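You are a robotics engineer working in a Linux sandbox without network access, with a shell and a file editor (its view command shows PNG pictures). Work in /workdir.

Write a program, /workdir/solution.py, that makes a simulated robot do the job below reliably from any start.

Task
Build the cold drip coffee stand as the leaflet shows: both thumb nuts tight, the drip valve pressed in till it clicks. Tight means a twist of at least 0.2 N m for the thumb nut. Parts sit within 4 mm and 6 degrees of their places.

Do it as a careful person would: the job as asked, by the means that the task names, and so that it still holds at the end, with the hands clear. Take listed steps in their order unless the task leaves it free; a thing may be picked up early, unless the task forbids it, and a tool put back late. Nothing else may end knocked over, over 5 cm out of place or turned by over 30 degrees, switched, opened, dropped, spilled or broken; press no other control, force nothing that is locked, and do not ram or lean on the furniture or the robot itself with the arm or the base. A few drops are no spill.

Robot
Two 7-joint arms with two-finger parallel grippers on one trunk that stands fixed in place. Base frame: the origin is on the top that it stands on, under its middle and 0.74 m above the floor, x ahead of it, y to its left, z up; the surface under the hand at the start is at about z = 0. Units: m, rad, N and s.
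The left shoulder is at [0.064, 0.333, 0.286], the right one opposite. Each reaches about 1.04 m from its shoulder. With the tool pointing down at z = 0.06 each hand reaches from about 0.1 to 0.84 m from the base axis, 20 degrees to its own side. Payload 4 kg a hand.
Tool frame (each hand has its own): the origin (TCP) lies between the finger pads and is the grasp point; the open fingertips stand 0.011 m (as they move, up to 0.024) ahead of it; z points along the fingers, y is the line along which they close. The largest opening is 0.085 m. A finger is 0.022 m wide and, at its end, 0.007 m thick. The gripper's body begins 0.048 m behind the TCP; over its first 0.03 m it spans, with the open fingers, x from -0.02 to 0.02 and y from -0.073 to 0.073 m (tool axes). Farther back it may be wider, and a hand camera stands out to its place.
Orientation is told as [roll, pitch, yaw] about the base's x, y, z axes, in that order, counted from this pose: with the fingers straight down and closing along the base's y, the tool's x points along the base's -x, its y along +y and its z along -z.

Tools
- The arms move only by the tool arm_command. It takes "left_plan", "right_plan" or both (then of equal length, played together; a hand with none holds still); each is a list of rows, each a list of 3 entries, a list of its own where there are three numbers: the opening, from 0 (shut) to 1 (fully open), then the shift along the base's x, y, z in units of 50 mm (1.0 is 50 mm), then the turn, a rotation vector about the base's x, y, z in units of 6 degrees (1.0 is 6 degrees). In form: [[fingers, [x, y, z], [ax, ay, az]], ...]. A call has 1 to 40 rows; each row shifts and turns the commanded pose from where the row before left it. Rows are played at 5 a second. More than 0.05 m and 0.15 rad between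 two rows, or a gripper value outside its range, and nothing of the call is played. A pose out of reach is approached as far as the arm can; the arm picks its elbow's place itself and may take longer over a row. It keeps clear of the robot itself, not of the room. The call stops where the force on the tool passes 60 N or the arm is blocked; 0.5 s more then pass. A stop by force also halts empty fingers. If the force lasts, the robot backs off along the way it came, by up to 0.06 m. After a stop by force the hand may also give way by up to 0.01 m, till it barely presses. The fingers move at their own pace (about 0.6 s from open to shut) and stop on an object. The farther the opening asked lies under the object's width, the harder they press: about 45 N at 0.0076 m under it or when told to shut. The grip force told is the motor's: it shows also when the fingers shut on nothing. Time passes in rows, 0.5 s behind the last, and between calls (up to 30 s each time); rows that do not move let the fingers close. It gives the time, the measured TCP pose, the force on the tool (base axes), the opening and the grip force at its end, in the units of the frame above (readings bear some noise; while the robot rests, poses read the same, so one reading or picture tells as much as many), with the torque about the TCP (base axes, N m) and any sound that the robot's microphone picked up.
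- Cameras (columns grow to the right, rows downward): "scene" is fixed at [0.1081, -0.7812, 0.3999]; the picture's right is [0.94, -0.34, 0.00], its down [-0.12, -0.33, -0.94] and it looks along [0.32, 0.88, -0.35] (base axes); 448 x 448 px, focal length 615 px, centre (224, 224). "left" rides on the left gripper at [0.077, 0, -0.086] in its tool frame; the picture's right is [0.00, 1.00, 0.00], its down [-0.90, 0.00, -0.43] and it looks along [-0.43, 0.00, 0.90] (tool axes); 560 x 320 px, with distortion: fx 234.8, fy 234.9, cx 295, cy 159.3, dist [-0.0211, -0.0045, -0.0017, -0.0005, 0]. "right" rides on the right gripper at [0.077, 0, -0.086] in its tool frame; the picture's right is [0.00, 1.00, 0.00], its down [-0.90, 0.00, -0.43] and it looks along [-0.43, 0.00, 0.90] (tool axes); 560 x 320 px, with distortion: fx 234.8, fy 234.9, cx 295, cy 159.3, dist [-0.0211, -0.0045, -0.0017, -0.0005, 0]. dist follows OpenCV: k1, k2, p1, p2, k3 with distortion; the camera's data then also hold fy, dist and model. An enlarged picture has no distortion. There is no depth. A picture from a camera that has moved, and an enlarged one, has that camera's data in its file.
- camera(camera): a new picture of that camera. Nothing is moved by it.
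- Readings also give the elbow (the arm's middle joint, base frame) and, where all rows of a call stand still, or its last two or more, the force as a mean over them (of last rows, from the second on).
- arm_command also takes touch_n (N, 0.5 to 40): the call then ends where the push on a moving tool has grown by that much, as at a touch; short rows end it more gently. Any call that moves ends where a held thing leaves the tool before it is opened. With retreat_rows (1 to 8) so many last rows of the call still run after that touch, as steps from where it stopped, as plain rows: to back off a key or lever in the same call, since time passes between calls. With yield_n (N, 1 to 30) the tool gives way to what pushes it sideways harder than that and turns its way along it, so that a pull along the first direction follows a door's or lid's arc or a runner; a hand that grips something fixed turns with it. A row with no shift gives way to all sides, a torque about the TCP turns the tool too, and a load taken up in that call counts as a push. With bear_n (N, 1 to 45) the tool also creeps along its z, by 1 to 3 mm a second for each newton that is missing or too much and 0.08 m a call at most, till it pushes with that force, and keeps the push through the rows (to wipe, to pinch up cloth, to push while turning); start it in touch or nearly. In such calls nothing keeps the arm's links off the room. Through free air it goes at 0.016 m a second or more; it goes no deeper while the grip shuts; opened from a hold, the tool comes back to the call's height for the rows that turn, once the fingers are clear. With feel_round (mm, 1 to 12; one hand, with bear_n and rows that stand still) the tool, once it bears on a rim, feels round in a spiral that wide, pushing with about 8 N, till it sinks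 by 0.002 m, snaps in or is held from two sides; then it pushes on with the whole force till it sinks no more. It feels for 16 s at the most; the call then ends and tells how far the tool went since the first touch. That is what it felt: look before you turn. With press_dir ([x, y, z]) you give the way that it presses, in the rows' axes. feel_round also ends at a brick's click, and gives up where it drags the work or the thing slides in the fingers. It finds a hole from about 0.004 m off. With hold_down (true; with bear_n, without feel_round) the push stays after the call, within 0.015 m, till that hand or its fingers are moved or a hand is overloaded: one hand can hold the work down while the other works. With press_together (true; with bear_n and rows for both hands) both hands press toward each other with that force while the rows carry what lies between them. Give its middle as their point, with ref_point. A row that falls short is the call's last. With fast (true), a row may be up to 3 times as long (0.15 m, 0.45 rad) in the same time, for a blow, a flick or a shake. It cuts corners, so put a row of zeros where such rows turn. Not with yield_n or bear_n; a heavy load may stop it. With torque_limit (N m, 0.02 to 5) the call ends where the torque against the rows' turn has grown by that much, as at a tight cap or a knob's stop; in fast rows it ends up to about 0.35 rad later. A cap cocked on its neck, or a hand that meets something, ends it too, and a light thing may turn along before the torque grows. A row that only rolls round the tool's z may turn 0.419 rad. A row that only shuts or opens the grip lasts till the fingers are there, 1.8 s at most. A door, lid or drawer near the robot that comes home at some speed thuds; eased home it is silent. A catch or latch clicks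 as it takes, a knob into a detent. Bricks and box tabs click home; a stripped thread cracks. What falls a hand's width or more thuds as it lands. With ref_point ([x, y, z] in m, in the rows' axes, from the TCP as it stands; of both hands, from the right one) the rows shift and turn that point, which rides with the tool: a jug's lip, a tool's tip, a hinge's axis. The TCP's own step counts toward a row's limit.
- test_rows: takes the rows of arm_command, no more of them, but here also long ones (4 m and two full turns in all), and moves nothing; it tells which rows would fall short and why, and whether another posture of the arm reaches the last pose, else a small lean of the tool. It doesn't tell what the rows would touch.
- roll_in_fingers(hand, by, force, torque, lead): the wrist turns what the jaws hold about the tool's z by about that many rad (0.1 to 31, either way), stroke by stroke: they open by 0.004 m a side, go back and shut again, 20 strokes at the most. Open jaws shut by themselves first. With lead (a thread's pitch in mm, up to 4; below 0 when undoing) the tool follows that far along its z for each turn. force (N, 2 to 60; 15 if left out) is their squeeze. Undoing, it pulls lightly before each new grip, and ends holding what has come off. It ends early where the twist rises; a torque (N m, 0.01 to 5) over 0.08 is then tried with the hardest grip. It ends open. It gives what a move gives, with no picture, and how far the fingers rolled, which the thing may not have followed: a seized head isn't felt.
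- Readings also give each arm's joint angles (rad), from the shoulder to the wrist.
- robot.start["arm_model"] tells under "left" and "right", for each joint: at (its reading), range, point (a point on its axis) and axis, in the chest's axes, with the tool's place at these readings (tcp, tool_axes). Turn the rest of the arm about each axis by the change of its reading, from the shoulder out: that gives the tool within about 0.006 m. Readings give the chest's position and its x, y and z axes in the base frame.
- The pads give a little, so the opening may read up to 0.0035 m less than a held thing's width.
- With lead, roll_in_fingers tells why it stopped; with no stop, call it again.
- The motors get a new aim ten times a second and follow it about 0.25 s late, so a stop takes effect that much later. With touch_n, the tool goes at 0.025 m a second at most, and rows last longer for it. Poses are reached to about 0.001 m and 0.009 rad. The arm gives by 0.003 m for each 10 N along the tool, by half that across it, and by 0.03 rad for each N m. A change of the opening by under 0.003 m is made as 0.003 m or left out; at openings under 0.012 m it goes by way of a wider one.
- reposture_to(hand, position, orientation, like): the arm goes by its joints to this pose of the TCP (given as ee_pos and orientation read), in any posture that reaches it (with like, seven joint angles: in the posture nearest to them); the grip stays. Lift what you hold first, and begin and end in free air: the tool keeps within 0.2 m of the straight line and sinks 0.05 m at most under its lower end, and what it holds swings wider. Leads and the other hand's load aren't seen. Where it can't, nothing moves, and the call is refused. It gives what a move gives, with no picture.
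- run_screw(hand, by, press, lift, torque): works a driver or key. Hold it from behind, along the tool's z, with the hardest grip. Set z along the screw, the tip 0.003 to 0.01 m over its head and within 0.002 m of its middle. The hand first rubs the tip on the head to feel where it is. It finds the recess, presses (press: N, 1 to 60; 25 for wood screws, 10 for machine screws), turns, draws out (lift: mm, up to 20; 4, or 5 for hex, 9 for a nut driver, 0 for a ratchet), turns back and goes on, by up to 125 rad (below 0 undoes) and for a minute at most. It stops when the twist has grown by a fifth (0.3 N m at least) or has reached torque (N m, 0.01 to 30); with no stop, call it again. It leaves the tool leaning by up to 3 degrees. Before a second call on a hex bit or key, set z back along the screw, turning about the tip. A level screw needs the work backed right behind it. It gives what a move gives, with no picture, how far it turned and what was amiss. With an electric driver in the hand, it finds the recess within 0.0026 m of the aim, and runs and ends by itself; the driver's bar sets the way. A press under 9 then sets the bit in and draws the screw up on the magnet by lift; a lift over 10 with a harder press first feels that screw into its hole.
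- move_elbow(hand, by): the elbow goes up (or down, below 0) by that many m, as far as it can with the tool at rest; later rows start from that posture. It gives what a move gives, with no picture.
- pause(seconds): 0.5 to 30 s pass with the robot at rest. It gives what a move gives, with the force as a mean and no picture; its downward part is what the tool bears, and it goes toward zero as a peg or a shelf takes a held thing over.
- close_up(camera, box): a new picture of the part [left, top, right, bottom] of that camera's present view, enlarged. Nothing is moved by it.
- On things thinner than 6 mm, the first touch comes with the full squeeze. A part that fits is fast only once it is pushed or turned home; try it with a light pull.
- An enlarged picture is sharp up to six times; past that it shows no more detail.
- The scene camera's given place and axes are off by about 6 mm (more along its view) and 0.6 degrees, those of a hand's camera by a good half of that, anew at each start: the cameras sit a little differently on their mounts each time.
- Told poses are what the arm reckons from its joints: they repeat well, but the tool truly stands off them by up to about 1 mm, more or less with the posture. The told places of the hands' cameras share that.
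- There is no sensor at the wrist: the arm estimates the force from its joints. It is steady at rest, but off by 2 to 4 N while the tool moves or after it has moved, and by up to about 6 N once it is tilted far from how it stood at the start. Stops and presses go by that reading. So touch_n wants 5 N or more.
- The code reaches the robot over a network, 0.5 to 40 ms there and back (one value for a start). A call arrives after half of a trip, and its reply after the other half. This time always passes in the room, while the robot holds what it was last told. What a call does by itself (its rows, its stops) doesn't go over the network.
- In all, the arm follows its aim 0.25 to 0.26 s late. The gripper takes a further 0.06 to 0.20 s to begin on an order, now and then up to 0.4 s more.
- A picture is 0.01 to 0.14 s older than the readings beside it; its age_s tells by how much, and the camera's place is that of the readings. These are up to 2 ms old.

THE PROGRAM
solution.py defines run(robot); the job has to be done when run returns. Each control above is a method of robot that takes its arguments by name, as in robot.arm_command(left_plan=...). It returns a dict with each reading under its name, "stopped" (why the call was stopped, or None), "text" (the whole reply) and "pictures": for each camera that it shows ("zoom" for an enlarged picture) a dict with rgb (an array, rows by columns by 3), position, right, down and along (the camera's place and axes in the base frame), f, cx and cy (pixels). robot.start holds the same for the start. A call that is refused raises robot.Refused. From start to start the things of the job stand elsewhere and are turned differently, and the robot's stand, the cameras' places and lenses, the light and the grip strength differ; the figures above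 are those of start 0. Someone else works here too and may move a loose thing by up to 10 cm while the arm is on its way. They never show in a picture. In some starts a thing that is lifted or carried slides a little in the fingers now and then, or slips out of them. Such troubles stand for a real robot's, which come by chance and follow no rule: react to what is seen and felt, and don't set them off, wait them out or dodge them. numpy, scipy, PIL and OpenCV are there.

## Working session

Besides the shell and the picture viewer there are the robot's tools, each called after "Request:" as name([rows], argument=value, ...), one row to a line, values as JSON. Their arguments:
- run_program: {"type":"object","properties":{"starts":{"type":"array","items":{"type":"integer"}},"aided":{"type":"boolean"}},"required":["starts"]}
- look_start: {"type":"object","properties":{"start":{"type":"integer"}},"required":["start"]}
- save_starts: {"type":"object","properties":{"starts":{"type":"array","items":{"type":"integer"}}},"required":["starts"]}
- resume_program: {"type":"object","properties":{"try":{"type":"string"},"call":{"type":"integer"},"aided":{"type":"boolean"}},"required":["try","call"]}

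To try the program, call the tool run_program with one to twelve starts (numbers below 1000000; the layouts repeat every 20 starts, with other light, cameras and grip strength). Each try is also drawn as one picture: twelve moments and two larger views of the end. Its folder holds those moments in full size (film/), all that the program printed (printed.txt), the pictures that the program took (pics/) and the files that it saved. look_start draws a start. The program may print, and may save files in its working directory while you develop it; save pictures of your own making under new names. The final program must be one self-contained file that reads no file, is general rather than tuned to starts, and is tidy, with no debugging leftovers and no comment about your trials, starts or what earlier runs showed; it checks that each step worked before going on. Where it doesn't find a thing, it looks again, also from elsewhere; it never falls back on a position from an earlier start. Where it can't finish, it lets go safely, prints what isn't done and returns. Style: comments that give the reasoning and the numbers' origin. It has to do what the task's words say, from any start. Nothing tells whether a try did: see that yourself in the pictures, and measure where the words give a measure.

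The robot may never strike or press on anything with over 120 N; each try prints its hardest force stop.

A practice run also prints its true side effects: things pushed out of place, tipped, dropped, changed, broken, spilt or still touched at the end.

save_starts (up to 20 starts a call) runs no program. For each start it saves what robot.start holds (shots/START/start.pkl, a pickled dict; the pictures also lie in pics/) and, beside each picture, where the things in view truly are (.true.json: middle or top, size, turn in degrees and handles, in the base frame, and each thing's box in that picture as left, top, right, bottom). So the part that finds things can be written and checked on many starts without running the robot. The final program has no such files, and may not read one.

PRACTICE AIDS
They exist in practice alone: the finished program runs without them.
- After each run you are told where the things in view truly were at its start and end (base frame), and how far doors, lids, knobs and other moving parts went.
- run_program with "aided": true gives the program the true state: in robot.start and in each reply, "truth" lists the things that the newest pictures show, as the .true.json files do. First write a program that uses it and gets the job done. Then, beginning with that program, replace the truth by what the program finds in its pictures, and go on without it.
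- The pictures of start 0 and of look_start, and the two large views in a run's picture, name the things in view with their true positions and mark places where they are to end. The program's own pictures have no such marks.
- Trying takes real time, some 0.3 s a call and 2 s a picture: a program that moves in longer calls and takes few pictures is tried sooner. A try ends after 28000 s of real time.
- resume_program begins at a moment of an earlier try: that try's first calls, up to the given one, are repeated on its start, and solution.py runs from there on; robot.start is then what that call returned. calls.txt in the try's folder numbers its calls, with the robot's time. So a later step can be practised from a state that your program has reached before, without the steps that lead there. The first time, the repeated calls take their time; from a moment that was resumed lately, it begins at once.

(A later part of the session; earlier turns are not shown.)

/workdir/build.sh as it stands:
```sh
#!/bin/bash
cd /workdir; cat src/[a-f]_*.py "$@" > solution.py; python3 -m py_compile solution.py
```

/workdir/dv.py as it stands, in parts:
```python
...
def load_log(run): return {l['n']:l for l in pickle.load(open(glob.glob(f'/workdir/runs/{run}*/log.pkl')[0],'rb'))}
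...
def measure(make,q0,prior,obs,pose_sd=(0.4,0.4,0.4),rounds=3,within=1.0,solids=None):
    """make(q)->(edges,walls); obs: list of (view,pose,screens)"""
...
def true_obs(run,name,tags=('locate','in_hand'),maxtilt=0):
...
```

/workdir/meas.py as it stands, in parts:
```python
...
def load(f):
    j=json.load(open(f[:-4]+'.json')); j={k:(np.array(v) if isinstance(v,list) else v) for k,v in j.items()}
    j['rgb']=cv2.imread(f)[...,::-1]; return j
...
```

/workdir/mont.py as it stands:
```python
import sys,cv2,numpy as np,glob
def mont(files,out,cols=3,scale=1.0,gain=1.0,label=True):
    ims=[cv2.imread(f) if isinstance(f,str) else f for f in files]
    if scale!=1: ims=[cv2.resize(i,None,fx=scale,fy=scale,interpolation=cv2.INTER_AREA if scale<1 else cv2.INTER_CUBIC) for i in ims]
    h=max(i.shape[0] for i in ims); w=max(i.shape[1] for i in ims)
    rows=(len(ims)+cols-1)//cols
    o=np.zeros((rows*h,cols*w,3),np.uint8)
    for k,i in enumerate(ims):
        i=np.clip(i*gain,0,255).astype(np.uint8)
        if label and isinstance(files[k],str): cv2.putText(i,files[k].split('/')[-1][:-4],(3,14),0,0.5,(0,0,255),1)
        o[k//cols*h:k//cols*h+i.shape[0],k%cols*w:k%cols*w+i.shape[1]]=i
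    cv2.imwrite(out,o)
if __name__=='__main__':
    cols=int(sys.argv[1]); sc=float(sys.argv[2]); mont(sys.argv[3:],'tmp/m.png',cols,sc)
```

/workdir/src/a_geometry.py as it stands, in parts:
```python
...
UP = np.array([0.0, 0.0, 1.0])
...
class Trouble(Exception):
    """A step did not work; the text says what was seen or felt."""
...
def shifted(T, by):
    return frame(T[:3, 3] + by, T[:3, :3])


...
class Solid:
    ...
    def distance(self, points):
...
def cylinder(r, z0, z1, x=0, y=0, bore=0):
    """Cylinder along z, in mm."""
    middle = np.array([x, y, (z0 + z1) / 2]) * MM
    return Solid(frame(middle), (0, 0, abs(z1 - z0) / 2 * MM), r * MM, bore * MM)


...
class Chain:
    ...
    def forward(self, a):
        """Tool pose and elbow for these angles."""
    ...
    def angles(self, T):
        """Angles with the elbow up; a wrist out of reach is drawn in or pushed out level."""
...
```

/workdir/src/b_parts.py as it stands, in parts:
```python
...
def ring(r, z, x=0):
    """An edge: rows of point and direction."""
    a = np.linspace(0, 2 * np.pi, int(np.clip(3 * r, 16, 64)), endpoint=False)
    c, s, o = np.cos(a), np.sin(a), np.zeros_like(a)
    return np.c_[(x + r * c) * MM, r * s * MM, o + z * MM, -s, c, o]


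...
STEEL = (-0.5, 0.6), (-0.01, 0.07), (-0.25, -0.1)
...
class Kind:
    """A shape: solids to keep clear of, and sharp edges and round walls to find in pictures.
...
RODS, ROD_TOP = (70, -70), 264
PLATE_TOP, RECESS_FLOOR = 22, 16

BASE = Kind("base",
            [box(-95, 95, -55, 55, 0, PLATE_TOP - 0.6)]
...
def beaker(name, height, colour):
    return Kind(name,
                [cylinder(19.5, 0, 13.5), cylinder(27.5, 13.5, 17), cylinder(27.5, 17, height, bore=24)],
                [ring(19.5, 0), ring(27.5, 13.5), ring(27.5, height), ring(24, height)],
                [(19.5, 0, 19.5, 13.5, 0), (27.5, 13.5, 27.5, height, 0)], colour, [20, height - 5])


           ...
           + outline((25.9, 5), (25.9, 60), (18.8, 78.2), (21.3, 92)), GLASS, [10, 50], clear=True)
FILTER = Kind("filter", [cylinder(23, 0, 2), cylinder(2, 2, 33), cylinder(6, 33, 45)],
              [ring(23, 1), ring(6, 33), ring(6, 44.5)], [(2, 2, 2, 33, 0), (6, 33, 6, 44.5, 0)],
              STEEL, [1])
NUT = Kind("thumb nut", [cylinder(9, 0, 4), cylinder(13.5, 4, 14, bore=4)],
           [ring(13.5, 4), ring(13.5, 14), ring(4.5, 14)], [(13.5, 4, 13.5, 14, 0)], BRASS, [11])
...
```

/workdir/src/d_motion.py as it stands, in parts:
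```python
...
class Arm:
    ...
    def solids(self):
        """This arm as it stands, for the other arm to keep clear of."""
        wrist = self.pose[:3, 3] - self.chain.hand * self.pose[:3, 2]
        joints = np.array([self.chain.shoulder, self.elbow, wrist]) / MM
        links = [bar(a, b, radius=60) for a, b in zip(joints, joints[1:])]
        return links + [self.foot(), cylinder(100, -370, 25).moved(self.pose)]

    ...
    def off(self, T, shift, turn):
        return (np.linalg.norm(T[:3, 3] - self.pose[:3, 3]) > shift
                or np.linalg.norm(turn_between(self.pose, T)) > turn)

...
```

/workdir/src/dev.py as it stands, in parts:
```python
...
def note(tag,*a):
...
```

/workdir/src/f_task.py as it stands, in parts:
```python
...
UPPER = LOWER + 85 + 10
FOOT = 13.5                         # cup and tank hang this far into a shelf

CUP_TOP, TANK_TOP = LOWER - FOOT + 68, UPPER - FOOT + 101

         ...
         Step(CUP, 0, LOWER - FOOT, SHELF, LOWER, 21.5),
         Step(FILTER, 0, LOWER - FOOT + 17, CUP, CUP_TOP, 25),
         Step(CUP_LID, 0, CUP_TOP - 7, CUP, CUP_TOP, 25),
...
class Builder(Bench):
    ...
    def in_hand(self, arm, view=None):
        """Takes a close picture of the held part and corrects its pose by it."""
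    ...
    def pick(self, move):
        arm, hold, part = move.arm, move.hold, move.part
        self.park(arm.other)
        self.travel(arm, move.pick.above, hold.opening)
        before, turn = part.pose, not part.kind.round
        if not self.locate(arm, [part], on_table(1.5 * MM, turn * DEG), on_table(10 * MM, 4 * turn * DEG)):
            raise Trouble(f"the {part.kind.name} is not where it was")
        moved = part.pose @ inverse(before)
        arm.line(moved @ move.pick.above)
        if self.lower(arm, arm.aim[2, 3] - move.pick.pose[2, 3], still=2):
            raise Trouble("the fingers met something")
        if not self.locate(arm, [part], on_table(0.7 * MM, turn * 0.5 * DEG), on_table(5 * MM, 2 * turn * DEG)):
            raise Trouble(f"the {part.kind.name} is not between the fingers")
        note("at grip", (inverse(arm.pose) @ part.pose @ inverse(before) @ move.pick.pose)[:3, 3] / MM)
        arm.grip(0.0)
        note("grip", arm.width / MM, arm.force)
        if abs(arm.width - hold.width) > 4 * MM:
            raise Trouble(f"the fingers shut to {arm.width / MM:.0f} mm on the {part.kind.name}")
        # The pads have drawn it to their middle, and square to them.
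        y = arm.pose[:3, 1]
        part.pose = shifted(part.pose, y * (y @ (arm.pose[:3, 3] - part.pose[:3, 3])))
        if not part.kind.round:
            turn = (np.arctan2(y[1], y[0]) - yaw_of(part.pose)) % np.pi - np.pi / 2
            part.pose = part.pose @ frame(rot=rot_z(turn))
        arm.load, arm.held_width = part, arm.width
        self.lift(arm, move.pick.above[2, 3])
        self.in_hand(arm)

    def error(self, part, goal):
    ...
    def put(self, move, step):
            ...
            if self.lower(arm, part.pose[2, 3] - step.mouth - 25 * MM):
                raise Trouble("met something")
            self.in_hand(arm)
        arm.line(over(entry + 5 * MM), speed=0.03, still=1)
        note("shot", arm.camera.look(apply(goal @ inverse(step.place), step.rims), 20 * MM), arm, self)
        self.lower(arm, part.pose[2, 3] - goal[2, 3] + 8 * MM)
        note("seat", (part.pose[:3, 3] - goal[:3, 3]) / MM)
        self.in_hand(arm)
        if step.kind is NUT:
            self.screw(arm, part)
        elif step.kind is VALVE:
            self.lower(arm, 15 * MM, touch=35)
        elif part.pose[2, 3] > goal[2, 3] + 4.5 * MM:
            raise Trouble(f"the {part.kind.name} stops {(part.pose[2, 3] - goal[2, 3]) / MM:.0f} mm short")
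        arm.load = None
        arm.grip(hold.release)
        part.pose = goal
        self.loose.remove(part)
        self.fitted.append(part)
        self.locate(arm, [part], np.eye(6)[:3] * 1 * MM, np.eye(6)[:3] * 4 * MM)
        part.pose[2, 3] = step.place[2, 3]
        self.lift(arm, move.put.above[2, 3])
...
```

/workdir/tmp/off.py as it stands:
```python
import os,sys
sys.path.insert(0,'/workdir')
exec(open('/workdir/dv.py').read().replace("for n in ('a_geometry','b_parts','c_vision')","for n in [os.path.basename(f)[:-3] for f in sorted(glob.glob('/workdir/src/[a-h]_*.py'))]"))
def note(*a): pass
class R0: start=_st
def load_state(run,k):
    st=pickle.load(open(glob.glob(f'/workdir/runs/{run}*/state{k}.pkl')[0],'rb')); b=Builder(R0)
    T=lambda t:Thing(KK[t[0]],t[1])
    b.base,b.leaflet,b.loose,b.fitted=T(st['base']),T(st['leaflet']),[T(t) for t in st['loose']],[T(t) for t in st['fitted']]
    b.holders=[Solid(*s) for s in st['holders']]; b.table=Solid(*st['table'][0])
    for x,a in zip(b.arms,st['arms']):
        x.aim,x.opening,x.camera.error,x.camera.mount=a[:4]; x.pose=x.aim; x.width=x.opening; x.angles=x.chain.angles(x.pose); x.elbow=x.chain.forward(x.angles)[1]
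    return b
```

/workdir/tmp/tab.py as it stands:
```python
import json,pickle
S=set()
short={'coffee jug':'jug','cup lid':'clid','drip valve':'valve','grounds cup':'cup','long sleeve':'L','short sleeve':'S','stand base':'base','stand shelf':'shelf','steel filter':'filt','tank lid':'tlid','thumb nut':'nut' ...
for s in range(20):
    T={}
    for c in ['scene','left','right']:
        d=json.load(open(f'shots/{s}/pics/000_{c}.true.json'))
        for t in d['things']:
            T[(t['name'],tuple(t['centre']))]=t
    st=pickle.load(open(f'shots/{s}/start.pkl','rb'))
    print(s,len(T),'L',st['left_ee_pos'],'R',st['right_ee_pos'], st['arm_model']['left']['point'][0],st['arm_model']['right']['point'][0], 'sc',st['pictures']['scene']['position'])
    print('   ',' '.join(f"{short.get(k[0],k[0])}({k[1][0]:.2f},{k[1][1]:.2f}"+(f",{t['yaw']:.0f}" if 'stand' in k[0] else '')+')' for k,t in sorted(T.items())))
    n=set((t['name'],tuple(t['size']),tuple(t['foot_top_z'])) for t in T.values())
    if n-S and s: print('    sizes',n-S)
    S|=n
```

View /workdir/tmp/m.png

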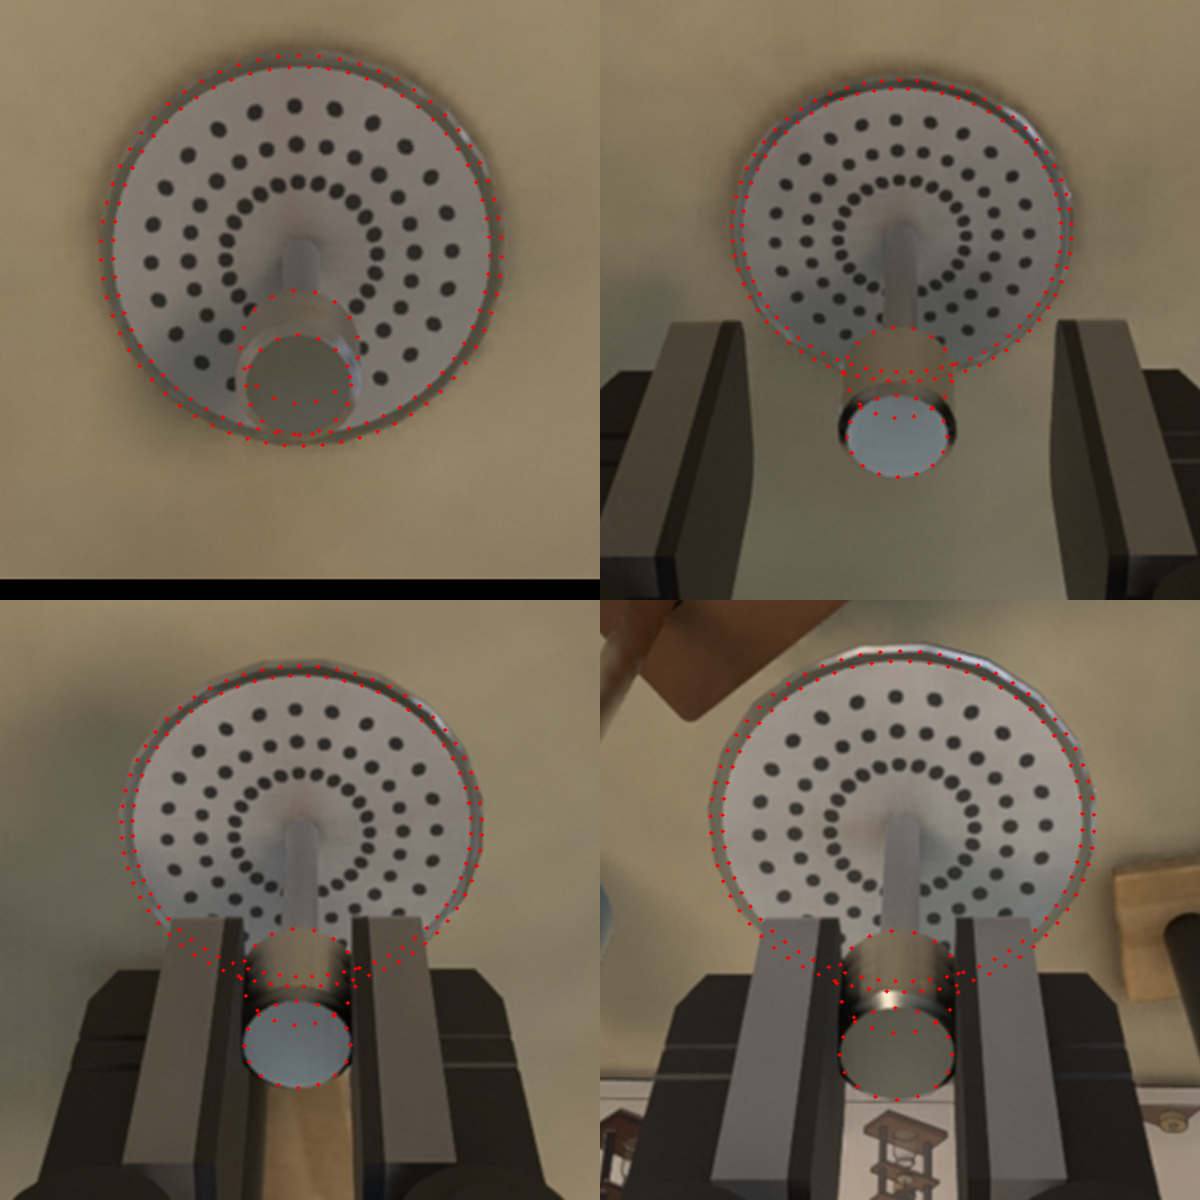

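```bash
cd /workdir && python3 mont.py 2 0.55 runs/022*/v001_locate.jpg runs/022*/v002_locate.jpg runs/022*/v003_in_hand.jpg runs/022*/v004_locate.jpg runs/022*/v009_locate.jpg runs/022*/v013_locate.jpg
```

```text
(no output)
```

View /workdir/tmp/m.png

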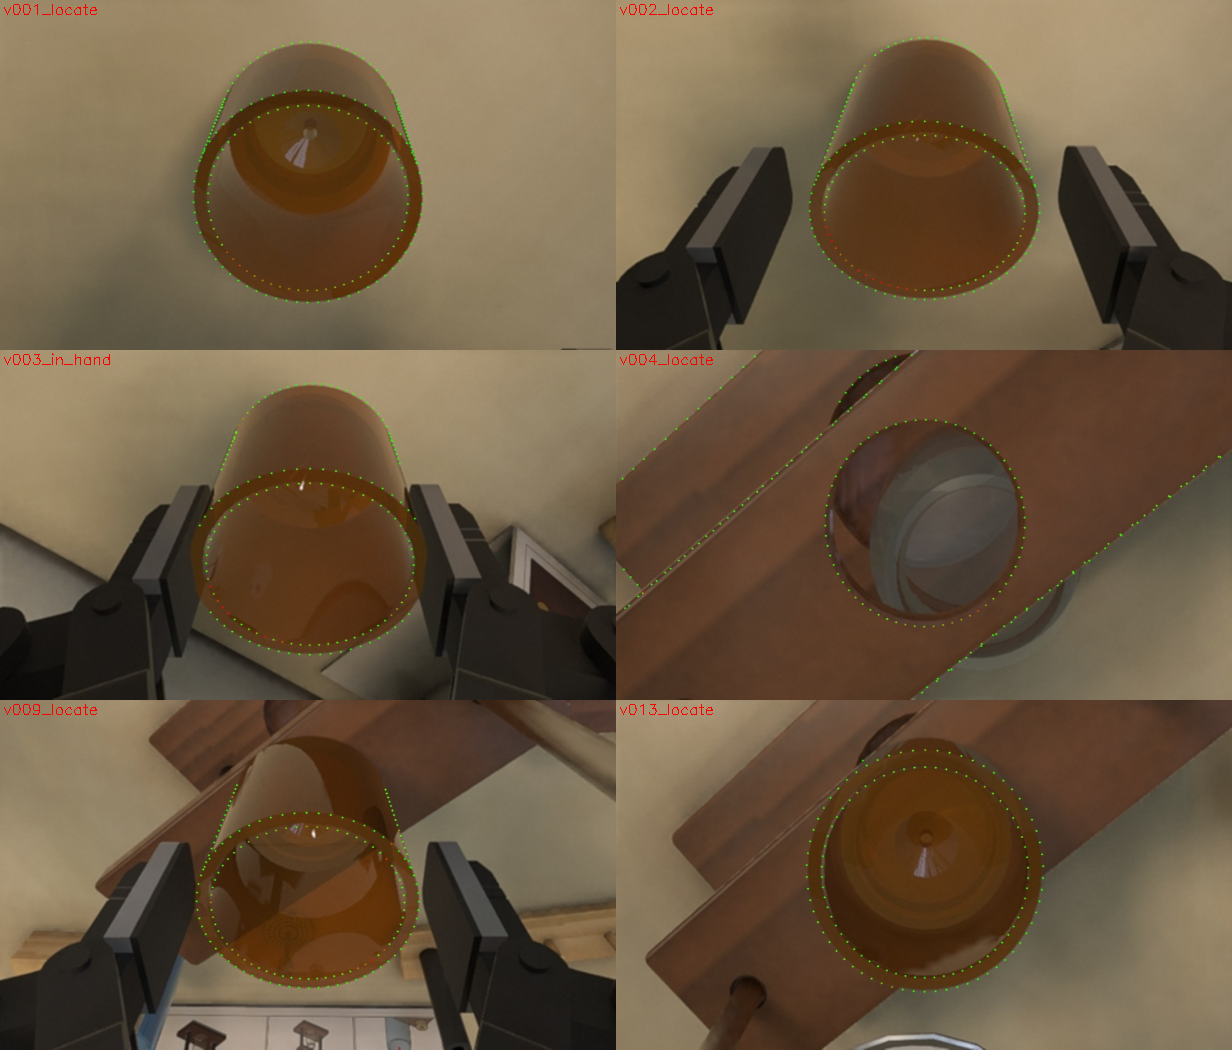

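```bash
cd /workdir && cat > tmp/m_cup.py <<'E'
exec(open('/workdir/tmp/off.py').read())
obs=true_obs('022','grounds cup',tags=('locate','in_hand'))
print([o[0].n for o in obs],[o[1][:3,3]*1e3 for o in obs])
def make(q):
    return [ring(q[0],q[1]),ring(q[2],q[1]),ring(q[0],q[3])],[(q[0],17,q[0],67,0)]
q0=[27.5,68,24,15]
sol=[cylinder(27.3,17,67.8,bore=24.2)]
q,P=measure(make,q0,[.5,.3,.5,2],[(v,p,[]) for v,p,s in obs],pose_sd=(.6,.6,.5),rounds=4,within=1.0,solids=sol)
E
python3 tmp/m_cup.py; python3 - <<'E'
import pickle,glob
L=pickle.load(open(glob.glob('/workdir/runs/022*/log.pkl')[0],'rb'))
for t in L[-1]['truth']['last']: print(t)
E
```

```text
[('022_start24', 1), ('022_start24', 2), ('022_start24', 3), ('022_start24', 5), ('022_start24', 6), ('022_start24', 8), ('022_start24', 9), ('022_start24', 13)] [array([ 588., -418.,    0.]), array([ 588., -418.,    0.]), array([ 588., -418.,   95.]), array([333.,  49., 285.]), array([302.,  51., 178.]), array([302.,  50., 136.]), array([302.,  50., 136.]), array([302.,  50., 136.])]
q [27.336 67.926 24.359 15.289] 
err [0.06  0.217 0.07  0.396] 
clear per edge [0.849 0.692 0.789 0.82  0.789] 
off mean [ 0.045  0.012 -0.024] sd [0.352 0.199 0.418]
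{'name': 'stand base', 'centre': [0.303, 0.05, 0.132], 'size': [0.19, 0.11, 0.264], 'yaw': 128.0, 'tilt': 0, 'foot_top_z': [0.0, 0.264]}
{'name': 'long sleeve', 'centre': [0.26, 0.106, 0.082], 'size': [0.019, 0.019, 0.12], 'yaw': 39.0, 'tilt': 0, 'foot_top_z': [0.022, 0.142]}
{'name': 'short sleeve', 'centre': [0.516, 0.196, 0.053], 'size': [0.019, 0.019, 0.085], 'yaw': -82.0, 'tilt': 0, 'foot_top_z': [0.01, 0.095]}
{'name': 'stand shelf', 'centre': [0.302, 0.05, 0.147], 'size': [0.176, 0.056, 0.01], 'yaw': 128.0, 'tilt': 0, 'foot_top_z': [0.142, 0.152]}
{'name': 'long sleeve', 'centre': [0.346, -0.005, 0.082], 'size': [0.019, 0.019, 0.12], 'yaw': -133.0, 'tilt': 0, 'foot_top_z': [0.022, 0.142]}
{'name': 'short sleeve', 'centre': [0.523, 0.146, 0.053], 'size': [0.019, 0.019, 0.085], 'yaw': -82.0, 'tilt': 0, 'foot_top_z': [0.01, 0.095]}
{'name': 'stand shelf', 'centre': [0.29, 0.277, 0.017], 'size': [0.176, 0.056, 0.01], 'yaw': -88.0, 'tilt': 0, 'foot_top_z': [0.012, 0.022]}
{'name': 'coffee jug', 'centre': [0.32, 0.064, 0.068], 'size': [0.058, 0.058, 0.092], 'yaw': -142.0, 'tilt': 0, 'foot_top_z': [0.022, 0.114]}
{'name': 'grounds cup', 'centre': [0.302, 0.05, 0.17], 'size': [0.055, 0.055, 0.068], 'yaw': -148.0, 'tilt': 0, 'foot_top_z': [0.136, 0.204]}
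{'name': 'water tank', 'centre': [0.509, -0.089, 0.051], 'size': [0.055, 0.055, 0.101], 'yaw': 88.0, 'tilt': 0, 'foot_top_z': [0.0, 0.101]}
{'name': 'steel filter', 'centre': [0.3, 0.05, 0.179], 'size': [0.046, 0.046, 0.045], 'yaw': -45.0, 'tilt': 0, 'foot_top_z': [0.156, 0.201]}
{'name': 'cup lid', 'centre': [0.246, -0.284, 0.008], 'size': [0.055, 0.055, 0.015], 'yaw': -118.0, 'tilt': 0, 'foot_top_z': [0.0, 0.015]}
{'name': 'tank lid', 'centre': [0.441, -0.35, 0.008], 'size': [0.055, 0.055, 0.015], 'yaw': 135.0, 'tilt': 0, 'foot_top_z': [0.0, 0.015]}
{'name': 'thumb nut', 'centre': [0.573, 0.498, 0.007], 'size': [0.027, 0.027, 0.014], 'yaw': 93.0, 'tilt': 0, 'foot_top_z': [0.0, 0.014]}
{'name': 'thumb nut', 'centre': [0.622, 0.291, 0.007], 'size': [0.027, 0.027, 0.014], 'yaw': -69.0, 'tilt': 0, 'foot_top_z': [0.0, 0.014]}
{'name': 'drip valve', 'centre': [0.529, -0.175, 0.066], 'size': [0.022, 0.022, 0.122], 'yaw': -94.0, 'tilt': 1, 'foot_top_z': [0.005, 0.127]}
```

```bash
cd /workdir && python3 - <<'E'
import re
p='src/b_parts.py'; s=open(p).read()
s=s.replace('''                [cylinder(19.5, 0, 13.5), cylinder(27.5, 13.5, 17), cylinder(27.5, 17, height, bore=24)],
                [ring(19.5, 0), ring(27.5, 13.5), ring(27.5, height), ring(24, height)],
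                [(19.5, 0, 19.5, 13.5, 0), (27.5, 13.5, 27.5, height, 0)], colour, [20, height - 5])''',
'''                [cylinder(19.5, 0, FOOT), cylinder(27.4, FOOT, FLOOR), cylinder(27.4, FLOOR, height, bore=24.4)],
                [ring(19.5, 0), ring(27.4, FOOT), ring(27.4, height), ring(24.4, height)],
                [(19.5, 0, 19.5, FOOT, 0), (27.4, FOOT, 27.4, height, 0)], colour, [20, height - 5])''')
s=s.replace('''PLATE_TOP, RECESS_FLOOR = 22, 16
''','''PLATE_TOP, RECESS_FLOOR = 22, 16
FOOT, FLOOR = 16, 20        # cup and tank: the foot that hangs in a shelf's hole, and the floor inside
''')
s=s.replace('''FILTER = Kind("filter", [cylinder(23, 0, 2), cylinder(2, 2, 33), cylinder(6, 33, 45)],
              [ring(23, 1), ring(6, 33), ring(6, 44.5)], [(2, 2, 2, 33, 0), (6, 33, 6, 44.5, 0)],
              STEEL, [1])''','''FILTER = Kind("filter", [cylinder(22.7, 0, 1.2), cylinder(2, 1.2, 33.5), cylinder(5.9, 33.5, 44), cylinder(5, 44, 45)],
              [ring(22.6, 1.2), ring(21, 2), ring(5.9, 33.5), ring(5, 45)],
              [(2, 3, 2, 33, 0), (5.9, 33.5, 5.9, 44, 0)], STEEL, [1])''')
open(p,'w').write(s)
p='src/f_task.py'; s=open(p).read()
s=s.replace('''FOOT = 13.5                         # cup and tank hang this far into a shelf

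''','')
s=s.replace("LOWER - FOOT + 17","LOWER - FOOT + FLOOR")
s=s.replace('''        self.in_hand(arm)
        if step.kind is NUT:''','''        if step.kind is NUT:''')
s=s.replace('''            raise Trouble(f"the {part.kind.name} stops''','''            note(f"the {part.kind.name} stops''')
open(p,'w').write(s)
E
grep -n "stops {" src/f_task.py; echo -n > tmp/resume.txt; ./build.sh src/dev.py; python3 tmp/tab.py | head -30
```

```text
325:            note(f"the {part.kind.name} stops {(part.pose[2, 3] - goal[2, 3]) / MM:.0f} mm short")
0 16 L [0.4298, 0.3326, 0.2532] R [0.4557, -0.0607, 0.2799] [0.06, 0.33, -0.1283] [0.06, -0.33, -0.1283] sc [ 0.1081 -0.7812  0.3999]
    jug(0.46,0.13) clid(0.47,-0.28) valve(0.49,-0.02) cup(0.38,-0.00) L(0.59,0.40) L(0.59,0.45) S(0.59,0.30) S(0.59,0.35) base(0.18,0.12,-128) shelf(0.40,0.32,-70) shelf(0.48,0.35,-70) filt(0.34,0.19) tlid(0.29,-0.25) nut(0.29,0.39) nut(0.33,0.61) tank(0.45,-0.13)
1 16 L [0.4354, 0.1481, 0.3547] R [0.4302, -0.1616, 0.3148] [0.06, 0.33, -0.1283] [0.06, -0.33, -0.1283] sc [ 0.1418 -0.8545  0.7078]
    jug(0.31,-0.28) clid(0.52,-0.40) valve(0.51,-0.11) cup(0.39,-0.08) L(0.49,0.24) L(0.49,0.19) S(0.49,0.14) S(0.49,0.09) base(0.29,0.04,-2) shelf(0.31,0.26,-84) shelf(0.40,0.27,-84) filt(0.51,-0.02) tlid(0.43,-0.38) nut(0.17,0.18) nut(0.62,0.30) tank(0.16,-0.19)
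2 15 L [0.4598, 0.0052, 0.3594] R [0.4553, -0.4566, 0.3152] [0.06, 0.33, -0.1283] [0.06, -0.33, -0.1283] sc [-0.0567 -1.0948  1.0313]
    clid(0.35,-0.40) valve(0.36,-0.29) cup(0.24,-0.35) leaflet(0.62,-0.06) L(0.46,0.36) L(0.46,0.31) S(0.47,0.26) S(0.47,0.21) base(0.32,-0.06,-173) shelf(0.16,0.21,-99) filt(0.41,0.06) tlid(0.18,-0.47) nut(0.56,0.34) valve holder(0.36,-0.29) tank(0.38,-0.19)
    sizes {('leaflet', (0.42, 0.193, 0.265), (0.0, 0.265)), ('valve holder', (0.056, 0.056, 0.032), (0.0, 0.032))}
3 16 L [0.3952, 0.2349, 0.3055] R [0.3651, -0.0913, 0.3381] [0.06, 0.33, -0.1283] [0.06, -0.33, -0.1283] sc [-0.1997 -0.3829  0.8103]
    jug(0.32,0.11) clid(0.35,-0.29) valve(0.43,-0.12) cup(0.28,0.20) leaflet(0.64,0.17) L(0.44,0.44) L(0.45,0.40) S(0.46,0.35) S(0.47,0.30) base(0.20,-0.01,-174) shelf(0.24,0.39,-67) shelf(0.32,0.43,-67) filt(0.12,0.16) tlid(0.43,0.01) nut(0.46,0.21) tank(0.58,-0.15)
4 16 L [0.4059, 0.216, 0.3202] R [0.4336, -0.1533, 0.3198] [0.06, 0.33, -0.1283] [0.06, -0.33, -0.1283] sc [ 0.0938 -0.9426  0.4826]
    jug(0.45,-0.21) clid(0.25,-0.28) valve(0.53,-0.17) cup(0.59,-0.42) L(0.50,0.29) L(0.51,0.24) S(0.52,0.20) S(0.52,0.15) base(0.30,0.05,128) shelf(0.20,0.27,-88) shelf(0.29,0.28,-88) filt(0.50,0.02) tlid(0.44,-0.35) nut(0.57,0.50) nut(0.62,0.29) tank(0.51,-0.09)
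5 16 L [0.4204, 0.1854, 0.3331] R [0.4867, -0.2424, 0.2581] [0.06, 0.33, -0.1283] [0.06, -0.33, -0.1283] sc [-0.2508 -0.8393  1.0927]
    jug(0.13,-0.01) clid(0.05,-0.21) valve(0.38,-0.15) cup(0.21,-0.34) L(0.40,0.32) L(0.40,0.27) S(0.40,0.21) S(0.40,0.17) base(0.32,0.02,-27) shelf(0.16,0.31,-98) shelf(0.25,0.30,-98) filt(0.32,-0.28) tlid(0.47,-0.35) nut(0.50,0.34) nut(0.53,0.40) tank(0.19,-0.15)
6 16 L [0.4188, 0.19, 0.3005] R [0.4381, -0.1382, 0.3237] [0.06, 0.33, -0.1283] [0.06, -0.33, -0.1283] sc [-0.1425  1.2074  0.8624]
    jug(0.42,0.06) clid(0.19,-0.30) valve(0.43,-0.11) cup(0.24,-0.14) L(0.48,0.37) L(0.49,0.42) S(0.46,0.28) S(0.47,0.33) base(0.19,0.08,-73) shelf(0.25,0.36,-94) shelf(0.34,0.36,-94) filt(0.47,0.20) tlid(0.50,-0.30) nut(0.15,0.23) nut(0.49,0.54) tank(0.34,-0.21)
7 16 L [0.5177, 0.4601, 0.3236] R [0.375, -0.0281, 0.3443] [0.06, 0.33, -0.1283] [0.06, -0.33, -0.1283] sc [ 0.1678 -0.7988  0.4658]
    jug(0.47,0.10) clid(0.20,-0.08) valve(0.44,-0.07) cup(0.47,-0.26) L(0.53,0.42) L(0.55,0.38) S(0.58,0.34) S(0.61,0.29) base(0.30,0.19,-177) shelf(0.35,0.39,-89) shelf(0.44,0.39,-89) filt(0.29,0.04) tlid(0.21,-0.26) nut(0.17,0.40) nut(0.51,0.51) tank(0.47,-0.16)
8 16 L [0.4313, 0.1599, 0.2674] R [0.4658, -0.2802, 0.3009] [0.06, 0.33, -0.1283] [0.06, -0.33, -0.1283] sc [-0.0105 -0.4385  0.9465]
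    jug(0.33,-0.09) clid(0.15,-0.19) valve(0.51,-0.12) cup(0.33,-0.22) L(0.51,0.33) L(0.52,0.38) S(0.50,0.23) S(0.50,0.28) base(0.39,0.04,175) shelf(0.24,0.29,-125) shelf(0.32,0.23,-125) filt(0.42,-0.15) tlid(0.37,-0.41) nut(0.30,0.46) nut(0.41,0.36) tank(0.52,-0.24)
9 16 L [0.4227, 0.1815, 0.3269] R [0.4415, -0.1267, 0.281] [0.06, 0.33, -0.1283] [0.06, -0.33, -0.1283] sc [ 0.1218 -0.7451  0.6503]
    jug(0.48,-0.16) clid(0.41,-0.33) valve(0.39,-0.11) cup(0.28,-0.10) L(0.54,0.38) L(0.54,0.33) S(0.54,0.28) S(0.55,0.23) base(0.42,0.06,-144) shelf(0.35,0.29,-72) shelf(0.44,0.32,-72) filt(0.26,0.10) tlid(0.18,-0.19) nut(0.19,0.15) nut(0.42,0.44) tank(0.39,-0.23)
10 16 L [0.4497, 0.3044, 0.3288] R [0.4573, -0.0479, 0.2523] [0.06, 0.33, -0.1283] [0.06, -0.33, -0.1283] sc [-0.0904  0.0064  0.8046]
    jug(0.24,-0.17) clid(0.56,-0.27) valve(0.48,-0.12) cup(0.45,-0.32) L(0.49,0.42) L(0.49,0.37) S(0.50,0.32) S(0.51,0.27) base(0.26,0.07,-111) shelf(0.21,0.32,-79) shelf(0.29,0.34,-79) filt(0.50,0.07) tlid(0.34,-0.13) nut(0.45,0.51) nut(0.57,0.30) tank(0.42,0.09)
11 16 L [0.4069, 0.4261, 0.3087] R [0.3753, -0.0239, 0.3169] [0.06, 0.33, -0.1283] [0.06, -0.33, -0.1283] sc [-0.1239  0.8843  1.1303]
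    jug(0.41,0.10) clid(0.18,-0.04) valve(0.46,-0.10) cup(0.25,-0.32) L(0.43,0.40) L(0.43,0.45) S(0.43,0.30) S(0.43,0.35) base(0.20,0.15,-135) shelf(0.26,0.39,-87) shelf(0.34,0.40,-87) filt(0.45,0.20) tlid(0.39,-0.01) nut(0.14,0.43) nut(0.23,0.53) tank(0.37,-0.15)
12 16 L [0.4538, 0.4329, 0.3545] R [0.3763, 0.0119, 0.2831] [0.06, 0.33, -0.1283] [0.06, -0.33, -0.1283] sc [-0.2968 -0.3651  0.8511]
    jug(0.43,0.06) clid(0.34,-0.10) valve(0.43,-0.03) cup(0.18,-0.20) L(0.44,0.36) L(0.44,0.31) S(0.44,0.26) S(0.45,0.21) base(0.29,0.09,91) shelf(0.24,0.41,-87) shelf(0.33,0.41,-87) filt(0.28,-0.21) tlid(0.26,-0.30) nut(0.21,0.25) valve holder(0.43,-0.03) tank(0.11,0.08)
13 16 L [0.5511, 0.3783, 0.2885] R [0.3697, -0.0689, 0.3482] [0.06, 0.33, -0.1283] [0.06, -0.33, -0.1283] sc [ 0.1316 -0.6751  0.7504]
    jug(0.41,0.24) clid(0.25,-0.18) valve(0.50,0.05) cup(0.15,-0.14) L(0.49,0.36) L(0.49,0.31) S(0.49,0.26) S(0.49,0.21) base(0.33,0.08,82) shelf(0.23,0.34,-87) shelf(0.32,0.34,-87) filt(0.44,-0.03) tlid(0.45,-0.33) nut(0.26,0.48) nut(0.57,0.32) tank(0.16,0.11)
14 16 L [0.4371, 0.1432, 0.3577] R [0.4833, -0.2491, 0.2715] [0.06, 0.33, -0.1283] [0.06, -0.33, -0.1283] sc [-0.4645 -0.69    1.093 ]
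```

Request:
run_program(starts=[0], aided=true)

```text
start 0: the program ran to its end; ended at 261 s after 110 calls; force stops 0; side effects: none; picture: runs/023_start0/film.png
truly, at the start (base frame, m): stand base middle [0.176, 0.121, 0.132], turned -128.0 degrees; long sleeve middle [0.587, 0.453, 0.07], turned -90.0 degrees; short sleeve middle [0.586, 0.353, 0.053], turned -90.0 degrees; stand shelf middle [0.395, 0.323, 0.017], turned -70.0 degrees; long sleeve middle [0.586, 0.403, 0.07], turned -90.0 degrees; short sleeve middle [0.586, 0.303, 0.053], turned -90.0 degrees; stand shelf middle [0.48, 0.353, 0.017], turned -70.0 degrees; coffee jug middle [0.462, 0.129, 0.046], turned 176.0 degrees; grounds cup middle [0.384, -0.002, 0.034], turned 121.0 degrees; water tank middle [0.445, -0.126, 0.051], turned 133.0 degrees; steel filter middle [0.345, 0.188, 0.023], turned 168.0 degrees; cup lid middle [0.465, -0.277, 0.008], turned 30.0 degrees; tank lid middle [0.294, -0.246, 0.008], turned -179.0 degrees; thumb nut middle [0.291, 0.389, 0.007], turned 1.0 degrees; thumb nut middle [0.33, 0.615, 0.007], turned 122.0 degrees; drip valve middle [0.488, -0.019, 0.066], turned -90.0 degrees
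truly, at the end (base frame, m): stand base middle [0.176, 0.12, 0.132], turned -128.0 degrees; long sleeve middle [0.133, 0.065, 0.082], turned 172.0 degrees; short sleeve middle [0.586, 0.353, 0.053], turned -90.0 degrees; stand shelf middle [0.395, 0.323, 0.017], turned -70.0 degrees; long sleeve middle [0.218, 0.176, 0.082], turned -30.0 degrees; short sleeve middle [0.586, 0.303, 0.053], turned -90.0 degrees; stand shelf middle [0.48, 0.353, 0.017], turned -70.0 degrees; coffee jug middle [0.464, 0.135, 0.046], turned 174.0 degrees; grounds cup middle [0.384, -0.002, 0.034], turned 121.0 degrees; water tank middle [0.445, -0.126, 0.051], turned 133.0 degrees; steel filter middle [0.345, 0.188, 0.023], turned 168.0 degrees; cup lid middle [0.465, -0.277, 0.008], turned 30.0 degrees; tank lid middle [0.294, -0.246, 0.008], turned -179.0 degrees; thumb nut middle [0.291, 0.389, 0.007], turned 1.0 degrees; thumb nut middle [0.33, 0.615, 0.007], turned 122.0 degrees; drip valve middle [0.488, -0.019, 0.066], turned -90.0 degrees
 [4.712, -2.269]
chest position: [-0.0, 0.0001, 0.2858]
chest axes: [[1.0, 0.0, 0.0], [0.0, 1.0, 0.0], [0.0, 0.0, 1.0]]
hardest press of base, trunk or arm so far: 65 N
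stops so far: 3
   TEXT hardest press of base, trunk or arm so far: 65 N
stops so far: 3
STEP jug ('right', 50.0, 0.0, np.float64(0.7222292006101716))
   TEXT hardest press of base, trunk or arm so far: 65 N
stops so far: 3
  #18 locate jug: sup 0.49 n 228 shift [-0.65  4.81  0.  ] turn [0. 0. 0.]
   TEXT hardest press of base, trunk or arm so far: 65 N
stops so far: 3
  short [ -5.1  -12.68 -40.45] stopped in row 4 (right hand): the arm was blocked (hand on something outside); the commanded pose is now the measured one
  lower 111.30 True [  5.1   12.68 -70.85] [1.2 1.9 0.9]
  TROUBLE the fingers met something
   TEXT hardest press of base, trunk or arm so far: 65 N
stops so far: 4
  short [ -5.1  -12.58  -0.4 ] 128, -0.0071, 0.5078]
right joints allow a turn about the tool's z of: [4.712, -2.269]
the right wrist leant on something, up to 5 N
chest position: [-0.0, 0.0001, 0.2858]
chest axes: [[1.0, 0.0, 0.0], [0.0, 1.0, 0.0], [0.0, 0.0, 1.0]]
hardest press of base, trunk or arm so far: 65 N
stops so far: 4
   TEXT hardest press of base, trunk or arm so far: 65 N
stops so far: 4
STEP jug ('right', 50.0, 0.0, np.float64(0.7222292006101716))
   TEXT hardest press of base, trunk or arm so far: 65 N
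stops so far: 4
  #19 locate jug: sup 0.49 n 229 shift [-0.41  7.32  0.  ] turn [0. 0. 0.]
   TEXT hardest press of base, trunk or arm so far: 65 N
stops so far: 4
  short [ -4.38 -10.61 -34.65] stopped in row 4 (right hand): the arm was blocked (hand on something outside); the commanded pose is now the measured one
  lower 111.30 True [  4.38  10.61 -76.65] [1.  1.3 1.4]
  TROUBLE the fingers met something
   TEXT hardest press of base, trunk or arm so far: 65 N
stops so far: 5
  short [ -4.28 -10.71   0.1 ] 0.212, -0.002, 0.501]
right joints allow a turn about the tool's z of: [4.712, -2.269]
the right wrist leant on something, up to 5 N
chest position: [-0.0, 0.0001, 0.2858]
chest axes: [[1.0, 0.0, 0.0], [0.0, 1.0, 0.0], [0.0, 0.0, 1.0]]
hardest press of base, trunk or arm so far: 65 N
stops so far: 5
   TEXT hardest press of base, trunk or arm so far: 65 N
stops so far: 5
Traceback (most recent call last):
  File "solution.py", line 1521, in run
    b.build(STEPS[k:k+1])
    ~~~~~~~^^^^^^^^^^^^^^
  File "solution.py", line 1455, in build
    raise Trouble("gave up")
<run_path>.Trouble: gave up
```

```bash
cd /workdir && head -75 runs/023*/printed.txt | cut -c1-260 | grep -v "^chest\|^stops\|TEXT hardest\|^hardest"; python3 mont.py 2 0.6 runs/023*/film/0[7-9]* runs/023*/film/1*
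```

```text
solution.py:788: RuntimeWarning: invalid value encountered in divide
  mean = cv2.filter2D(layers, -1, (mask / mask.sum()).astype(np.float32))
  detect water tank None 0.00
  detect grounds cup None 0.00
  detect filter None 0.00
cal [(array([-1.19,  0.26,  1.53]), array([0.49, 7.73, 2.27])), (array([1.09, 4.16, 4.31]), array([-0.01, -1.33,  2.68]))] [175.58 120.75] 52.27694509846239
== state 0 at call 40
STEP long sleeve ('right', 45.0, 0.0, 1.0)
  #1 locate long sleeve: sup 0.86 n 103 shift [ 1.21 -0.02  0.  ] turn [0. 0. 0.]
  lower 48.15 False [ -0.17   0.55 -48.72] [ 0.7 -1.2  1.6]
  #2 locate long sleeve: sup 0.88 n 122 shift [0.2  0.07 0.  ] turn [0. 0. 0.]
  at grip [-0.23 -0.27 -0.58]
  grip 17.70 [ 0.7 -1.1  1.9]
  #3 in_hand long sleeve: sup 0.92 n 84 shift [ 0.05  0.26 -0.01] turn [ 0.   -0.11  0.  ]
  aside [0. 0. 0.] (np.float64(1.0), (np.float64(0.0), np.float64(0.0), np.float64(0.0)))
  #4 locate base: sup 0.70 n 44 shift [0.95 0.01 0.21] turn [-0. -0.  0.]
  #5 in_hand long sleeve: sup 0.93 n 84 shift [ 0.2  -0.13 -0.04] turn [-0.   -0.08  0.  ]
  lower 254.55 True [   0.22    0.68 -247.28] [ 1.3 -0.3 -0.9]
  seat [-0.12  0.87 -0.25]
  #7 locate long sleeve: sup 0.91 n 100 shift [ 3.57 -0.3  -0.42] turn [0. 0. 0.]
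== state 1 at call 60
STEP long sleeve ('left', 45.0, 0.0, 1.0)
  #8 locate long sleeve: sup 0.85 n 108 shift [0.78 0.79 0.  ] turn [0. 0. 0.]
  lower 48.15 False [  0.42  -1.01 -48.32] [-0.8  2.   2.4]
  #9 locate long sleeve: sup 0.92 n 116 shift [-0.13 -0.12  0.  ] turn [0. 0. 0.]
  at grip [ 0.73  0.02 -0.98]
  grip 18.00 [-1.5  1.4  2.9]
  #10 in_hand long sleeve: sup 0.91 n 87 shift [ 0.64  0.03 -0.22] turn [-0.   -0.27 -0.  ]
  aside [0. 0. 0.] (np.float64(1.0), (np.float64(0.0), np.float64(0.0), np.float64(0.0)))
  #11 locate base: sup 0.86 n 54 shift [0.44 0.22 0.15] turn [ 0. -0. -0.]
  #12 in_hand long sleeve: sup 0.86 n 87 shift [ 0.45 -0.07 -0.05] turn [-0.   -0.18 -0.  ]
  lower 254.46 True [  -0.07   -0.08 -246.96] [-0.7  0.8  4.2]
  seat [-0.55  0.    0.06]
  #14 locate long sleeve: sup 0.88 n 101 shift [ 0.29  0.39 -0.01] turn [0. 0. 0.]
== state 2 at call 79
STEP jug ('right', 50.0, 0.0, np.float64(0.7222292006101716))
  #15 locate jug: sup 0.49 n 223 shift [-0.52  1.2   0.  ] turn [0. 0. 0.]
  short [ -5.58 -12.92 -41.75] stopped in row 4 (right hand): the arm was blocked (hand on something outside); the commanded pose is now the measured one
  lower 111.30 True [  5.58  12.92 -69.55] [-0.8 -1.   1.4]
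  TROUBLE the fingers met something
  short [ -5.68 -12.92  -0.8 ] 09, -0.0081, 0.5041]
right joints allow a turn about the tool's z of: [4.712, -2.269]
the right wrist leant on something, up to 15 N
STEP jug ('right', 50.0, 0.0, np.float64(0.7222292006101716))
  #16 locate jug: sup 0.49 n 232 shift [-0.35  2.97  0.  ] turn [0. 0. 0.]
  short [ -4.62 -12.82 -44.25] stopped in row 4 (right hand): the arm was blocked (hand on something outside); the commanded pose is now the measured one
  lower 111.30 True [  4.62  12.82 -67.05] [ 0.1 -0.8  2. ]
  TROUBLE the fingers met something
  short [ -4.62 -13.02  -0.4 ] , 1.354, 1.218, 1.244, 0.773]
right_elbow: [0.2189, -0.012, 0.5098]
right joints allow a turn about the tool's z of: [4.712, -2.269]
STEP jug ('right', 50.0, 0.0, np.float64(0.7222292006101716))
  #17 locate jug: sup 0.46 n 231 shift [-0.58  2.88  0.  ] turn [0. 0. 0.]
```

View /workdir/runs/023_start0/film.png

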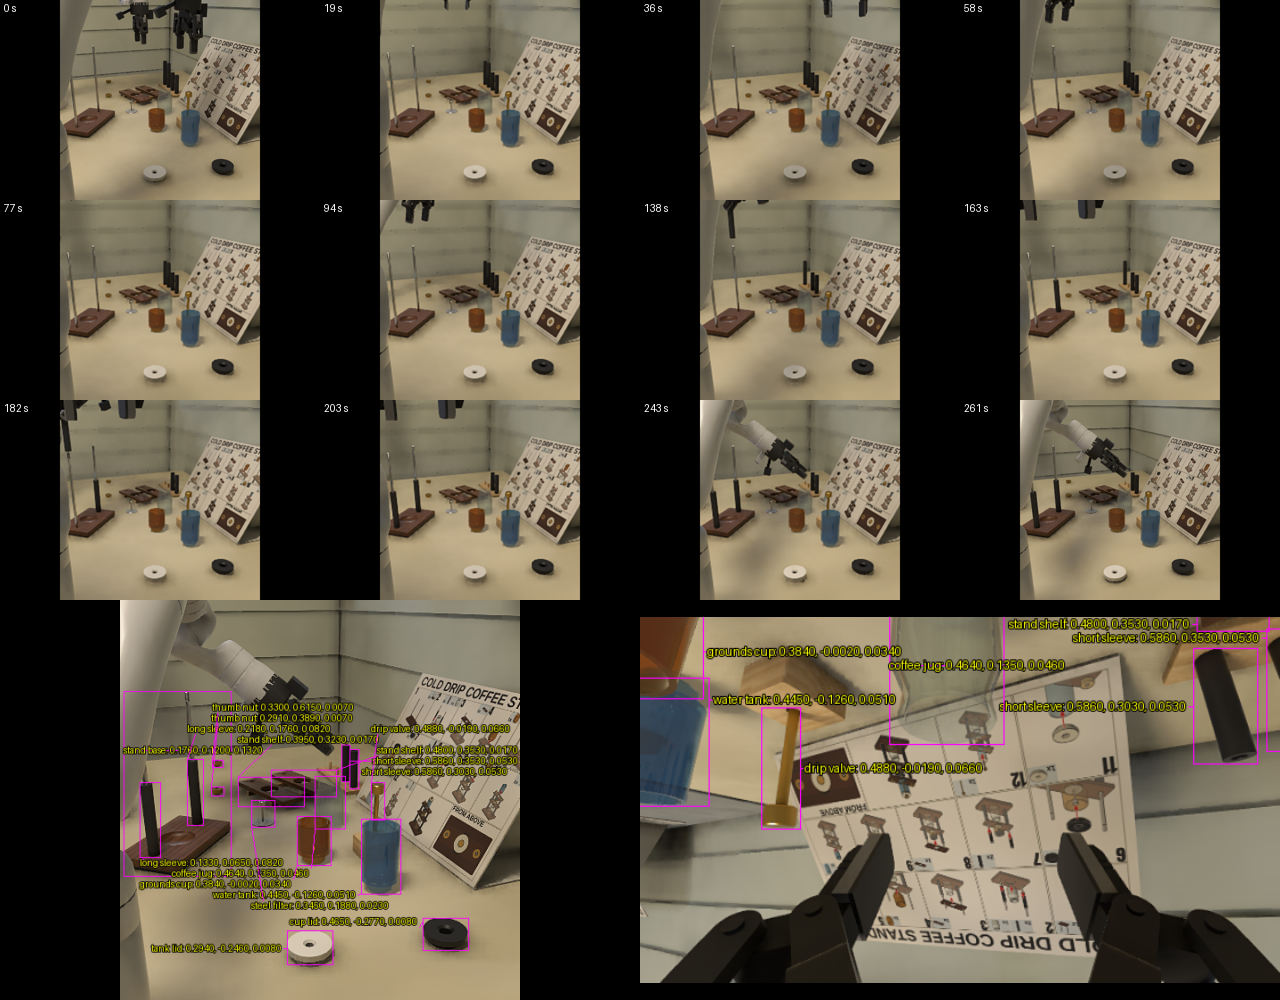

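```bash
cd /workdir && grep -n "joint angles\|elbow" runs/023*/printed.txt | head; cat > tmp/t1.py <<'E'
exec(open('/workdir/tmp/off.py').read())
L=load_log('023'); b=load_state('023',2)
arm=b.arms[1]
T=L[15]['tool']; print(T)
for dz in (0,0.06,0.07,0.111):
    P=shifted(T,-UP*dz); a=arm.chain.angles(P); el=arm.chain.forward(a)[1]; wr=P[:3,3]-arm.chain.hand*P[:3,2]
    rods=b.base.solids()[1:3]
    print(dz,'wrist',wr,'elbow',el,'a',a,[r.distance(wr[None])[0] for r in rods], [min(r.distance(np.linspace(wr,el,30))) for r in rods],[min(r.distance(np.linspace(wr,P[:3,3],30))) for r in rods])
print(arm.chain.hand,arm.chain.fore,arm.chain.upper,arm.chain.shoulder,[r.pose[:3,3] for r in rods])
E
python3 tmp/t1.py
```

```text
64:right_elbow: [0.2189, -0.012, 0.5098]
84:right_elbow: [0.2159, -0.0092, 0.5089]
[[-0.599  0.348  0.721  0.453]
 [ 0.218  0.937 -0.272  0.132]
 [-0.771 -0.006 -0.637  0.163]
 [ 0.     0.     0.     1.   ]]
0 wrist [0.23  0.217 0.36 ] elbow [ 0.156 -0.02   0.554] a [ 1.27   0.881  0.     1.353 -0.967  1.207 -1.008] [np.float64(0.1048739643753004), np.float64(0.20109606778932457)] [np.float64(0.1048739643753004), np.float64(0.1872027228031737)] [np.float64(0.0813272087360078), np.float64(0.19817849434819462)]
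0.06 wrist [0.23  0.217 0.3  ] elbow [0.163 0.003 0.521] a [ 1.27   0.977  0.     1.373 -1.008  1.142 -0.903] [np.float64(0.05362425512316215), np.float64(0.17976829757788448)] [np.float64(0.05362425512316215), np.float64(0.15324656766213468)] [np.float64(0.04632801193987803), np.float64(0.17976829757788448)]
0.07 wrist [0.23  0.217 0.29 ] elbow [0.165 0.007 0.515] a [ 1.27   0.994  0.     1.374 -1.015  1.133 -0.886] [np.float64(0.04713522525459082), np.float64(0.1779404662698675)] [np.float64(0.04681434115662376), np.float64(0.1481482495117699)] [np.float64(0.042321690549789875), np.float64(0.1779404662698675)]
0.111 wrist [0.23  0.217 0.249] elbow [0.169 0.022 0.489] a [ 1.27   1.068  0.     1.369 -1.044  1.098 -0.821] [np.float64(0.03814323989081261), np.float64(0.1757725428669248)] [np.float64(0.020580331186747833), np.float64(0.1291551047025079)] [np.float64(0.03814323989081261), np.float64(0.1757725428669248)]
0.30950199526294786 0.31432781274402843 0.4207469143607342 [ 0.06  -0.33   0.286] [array([0.218, 0.176, 0.142]), array([0.133, 0.065, 0.142])]
```

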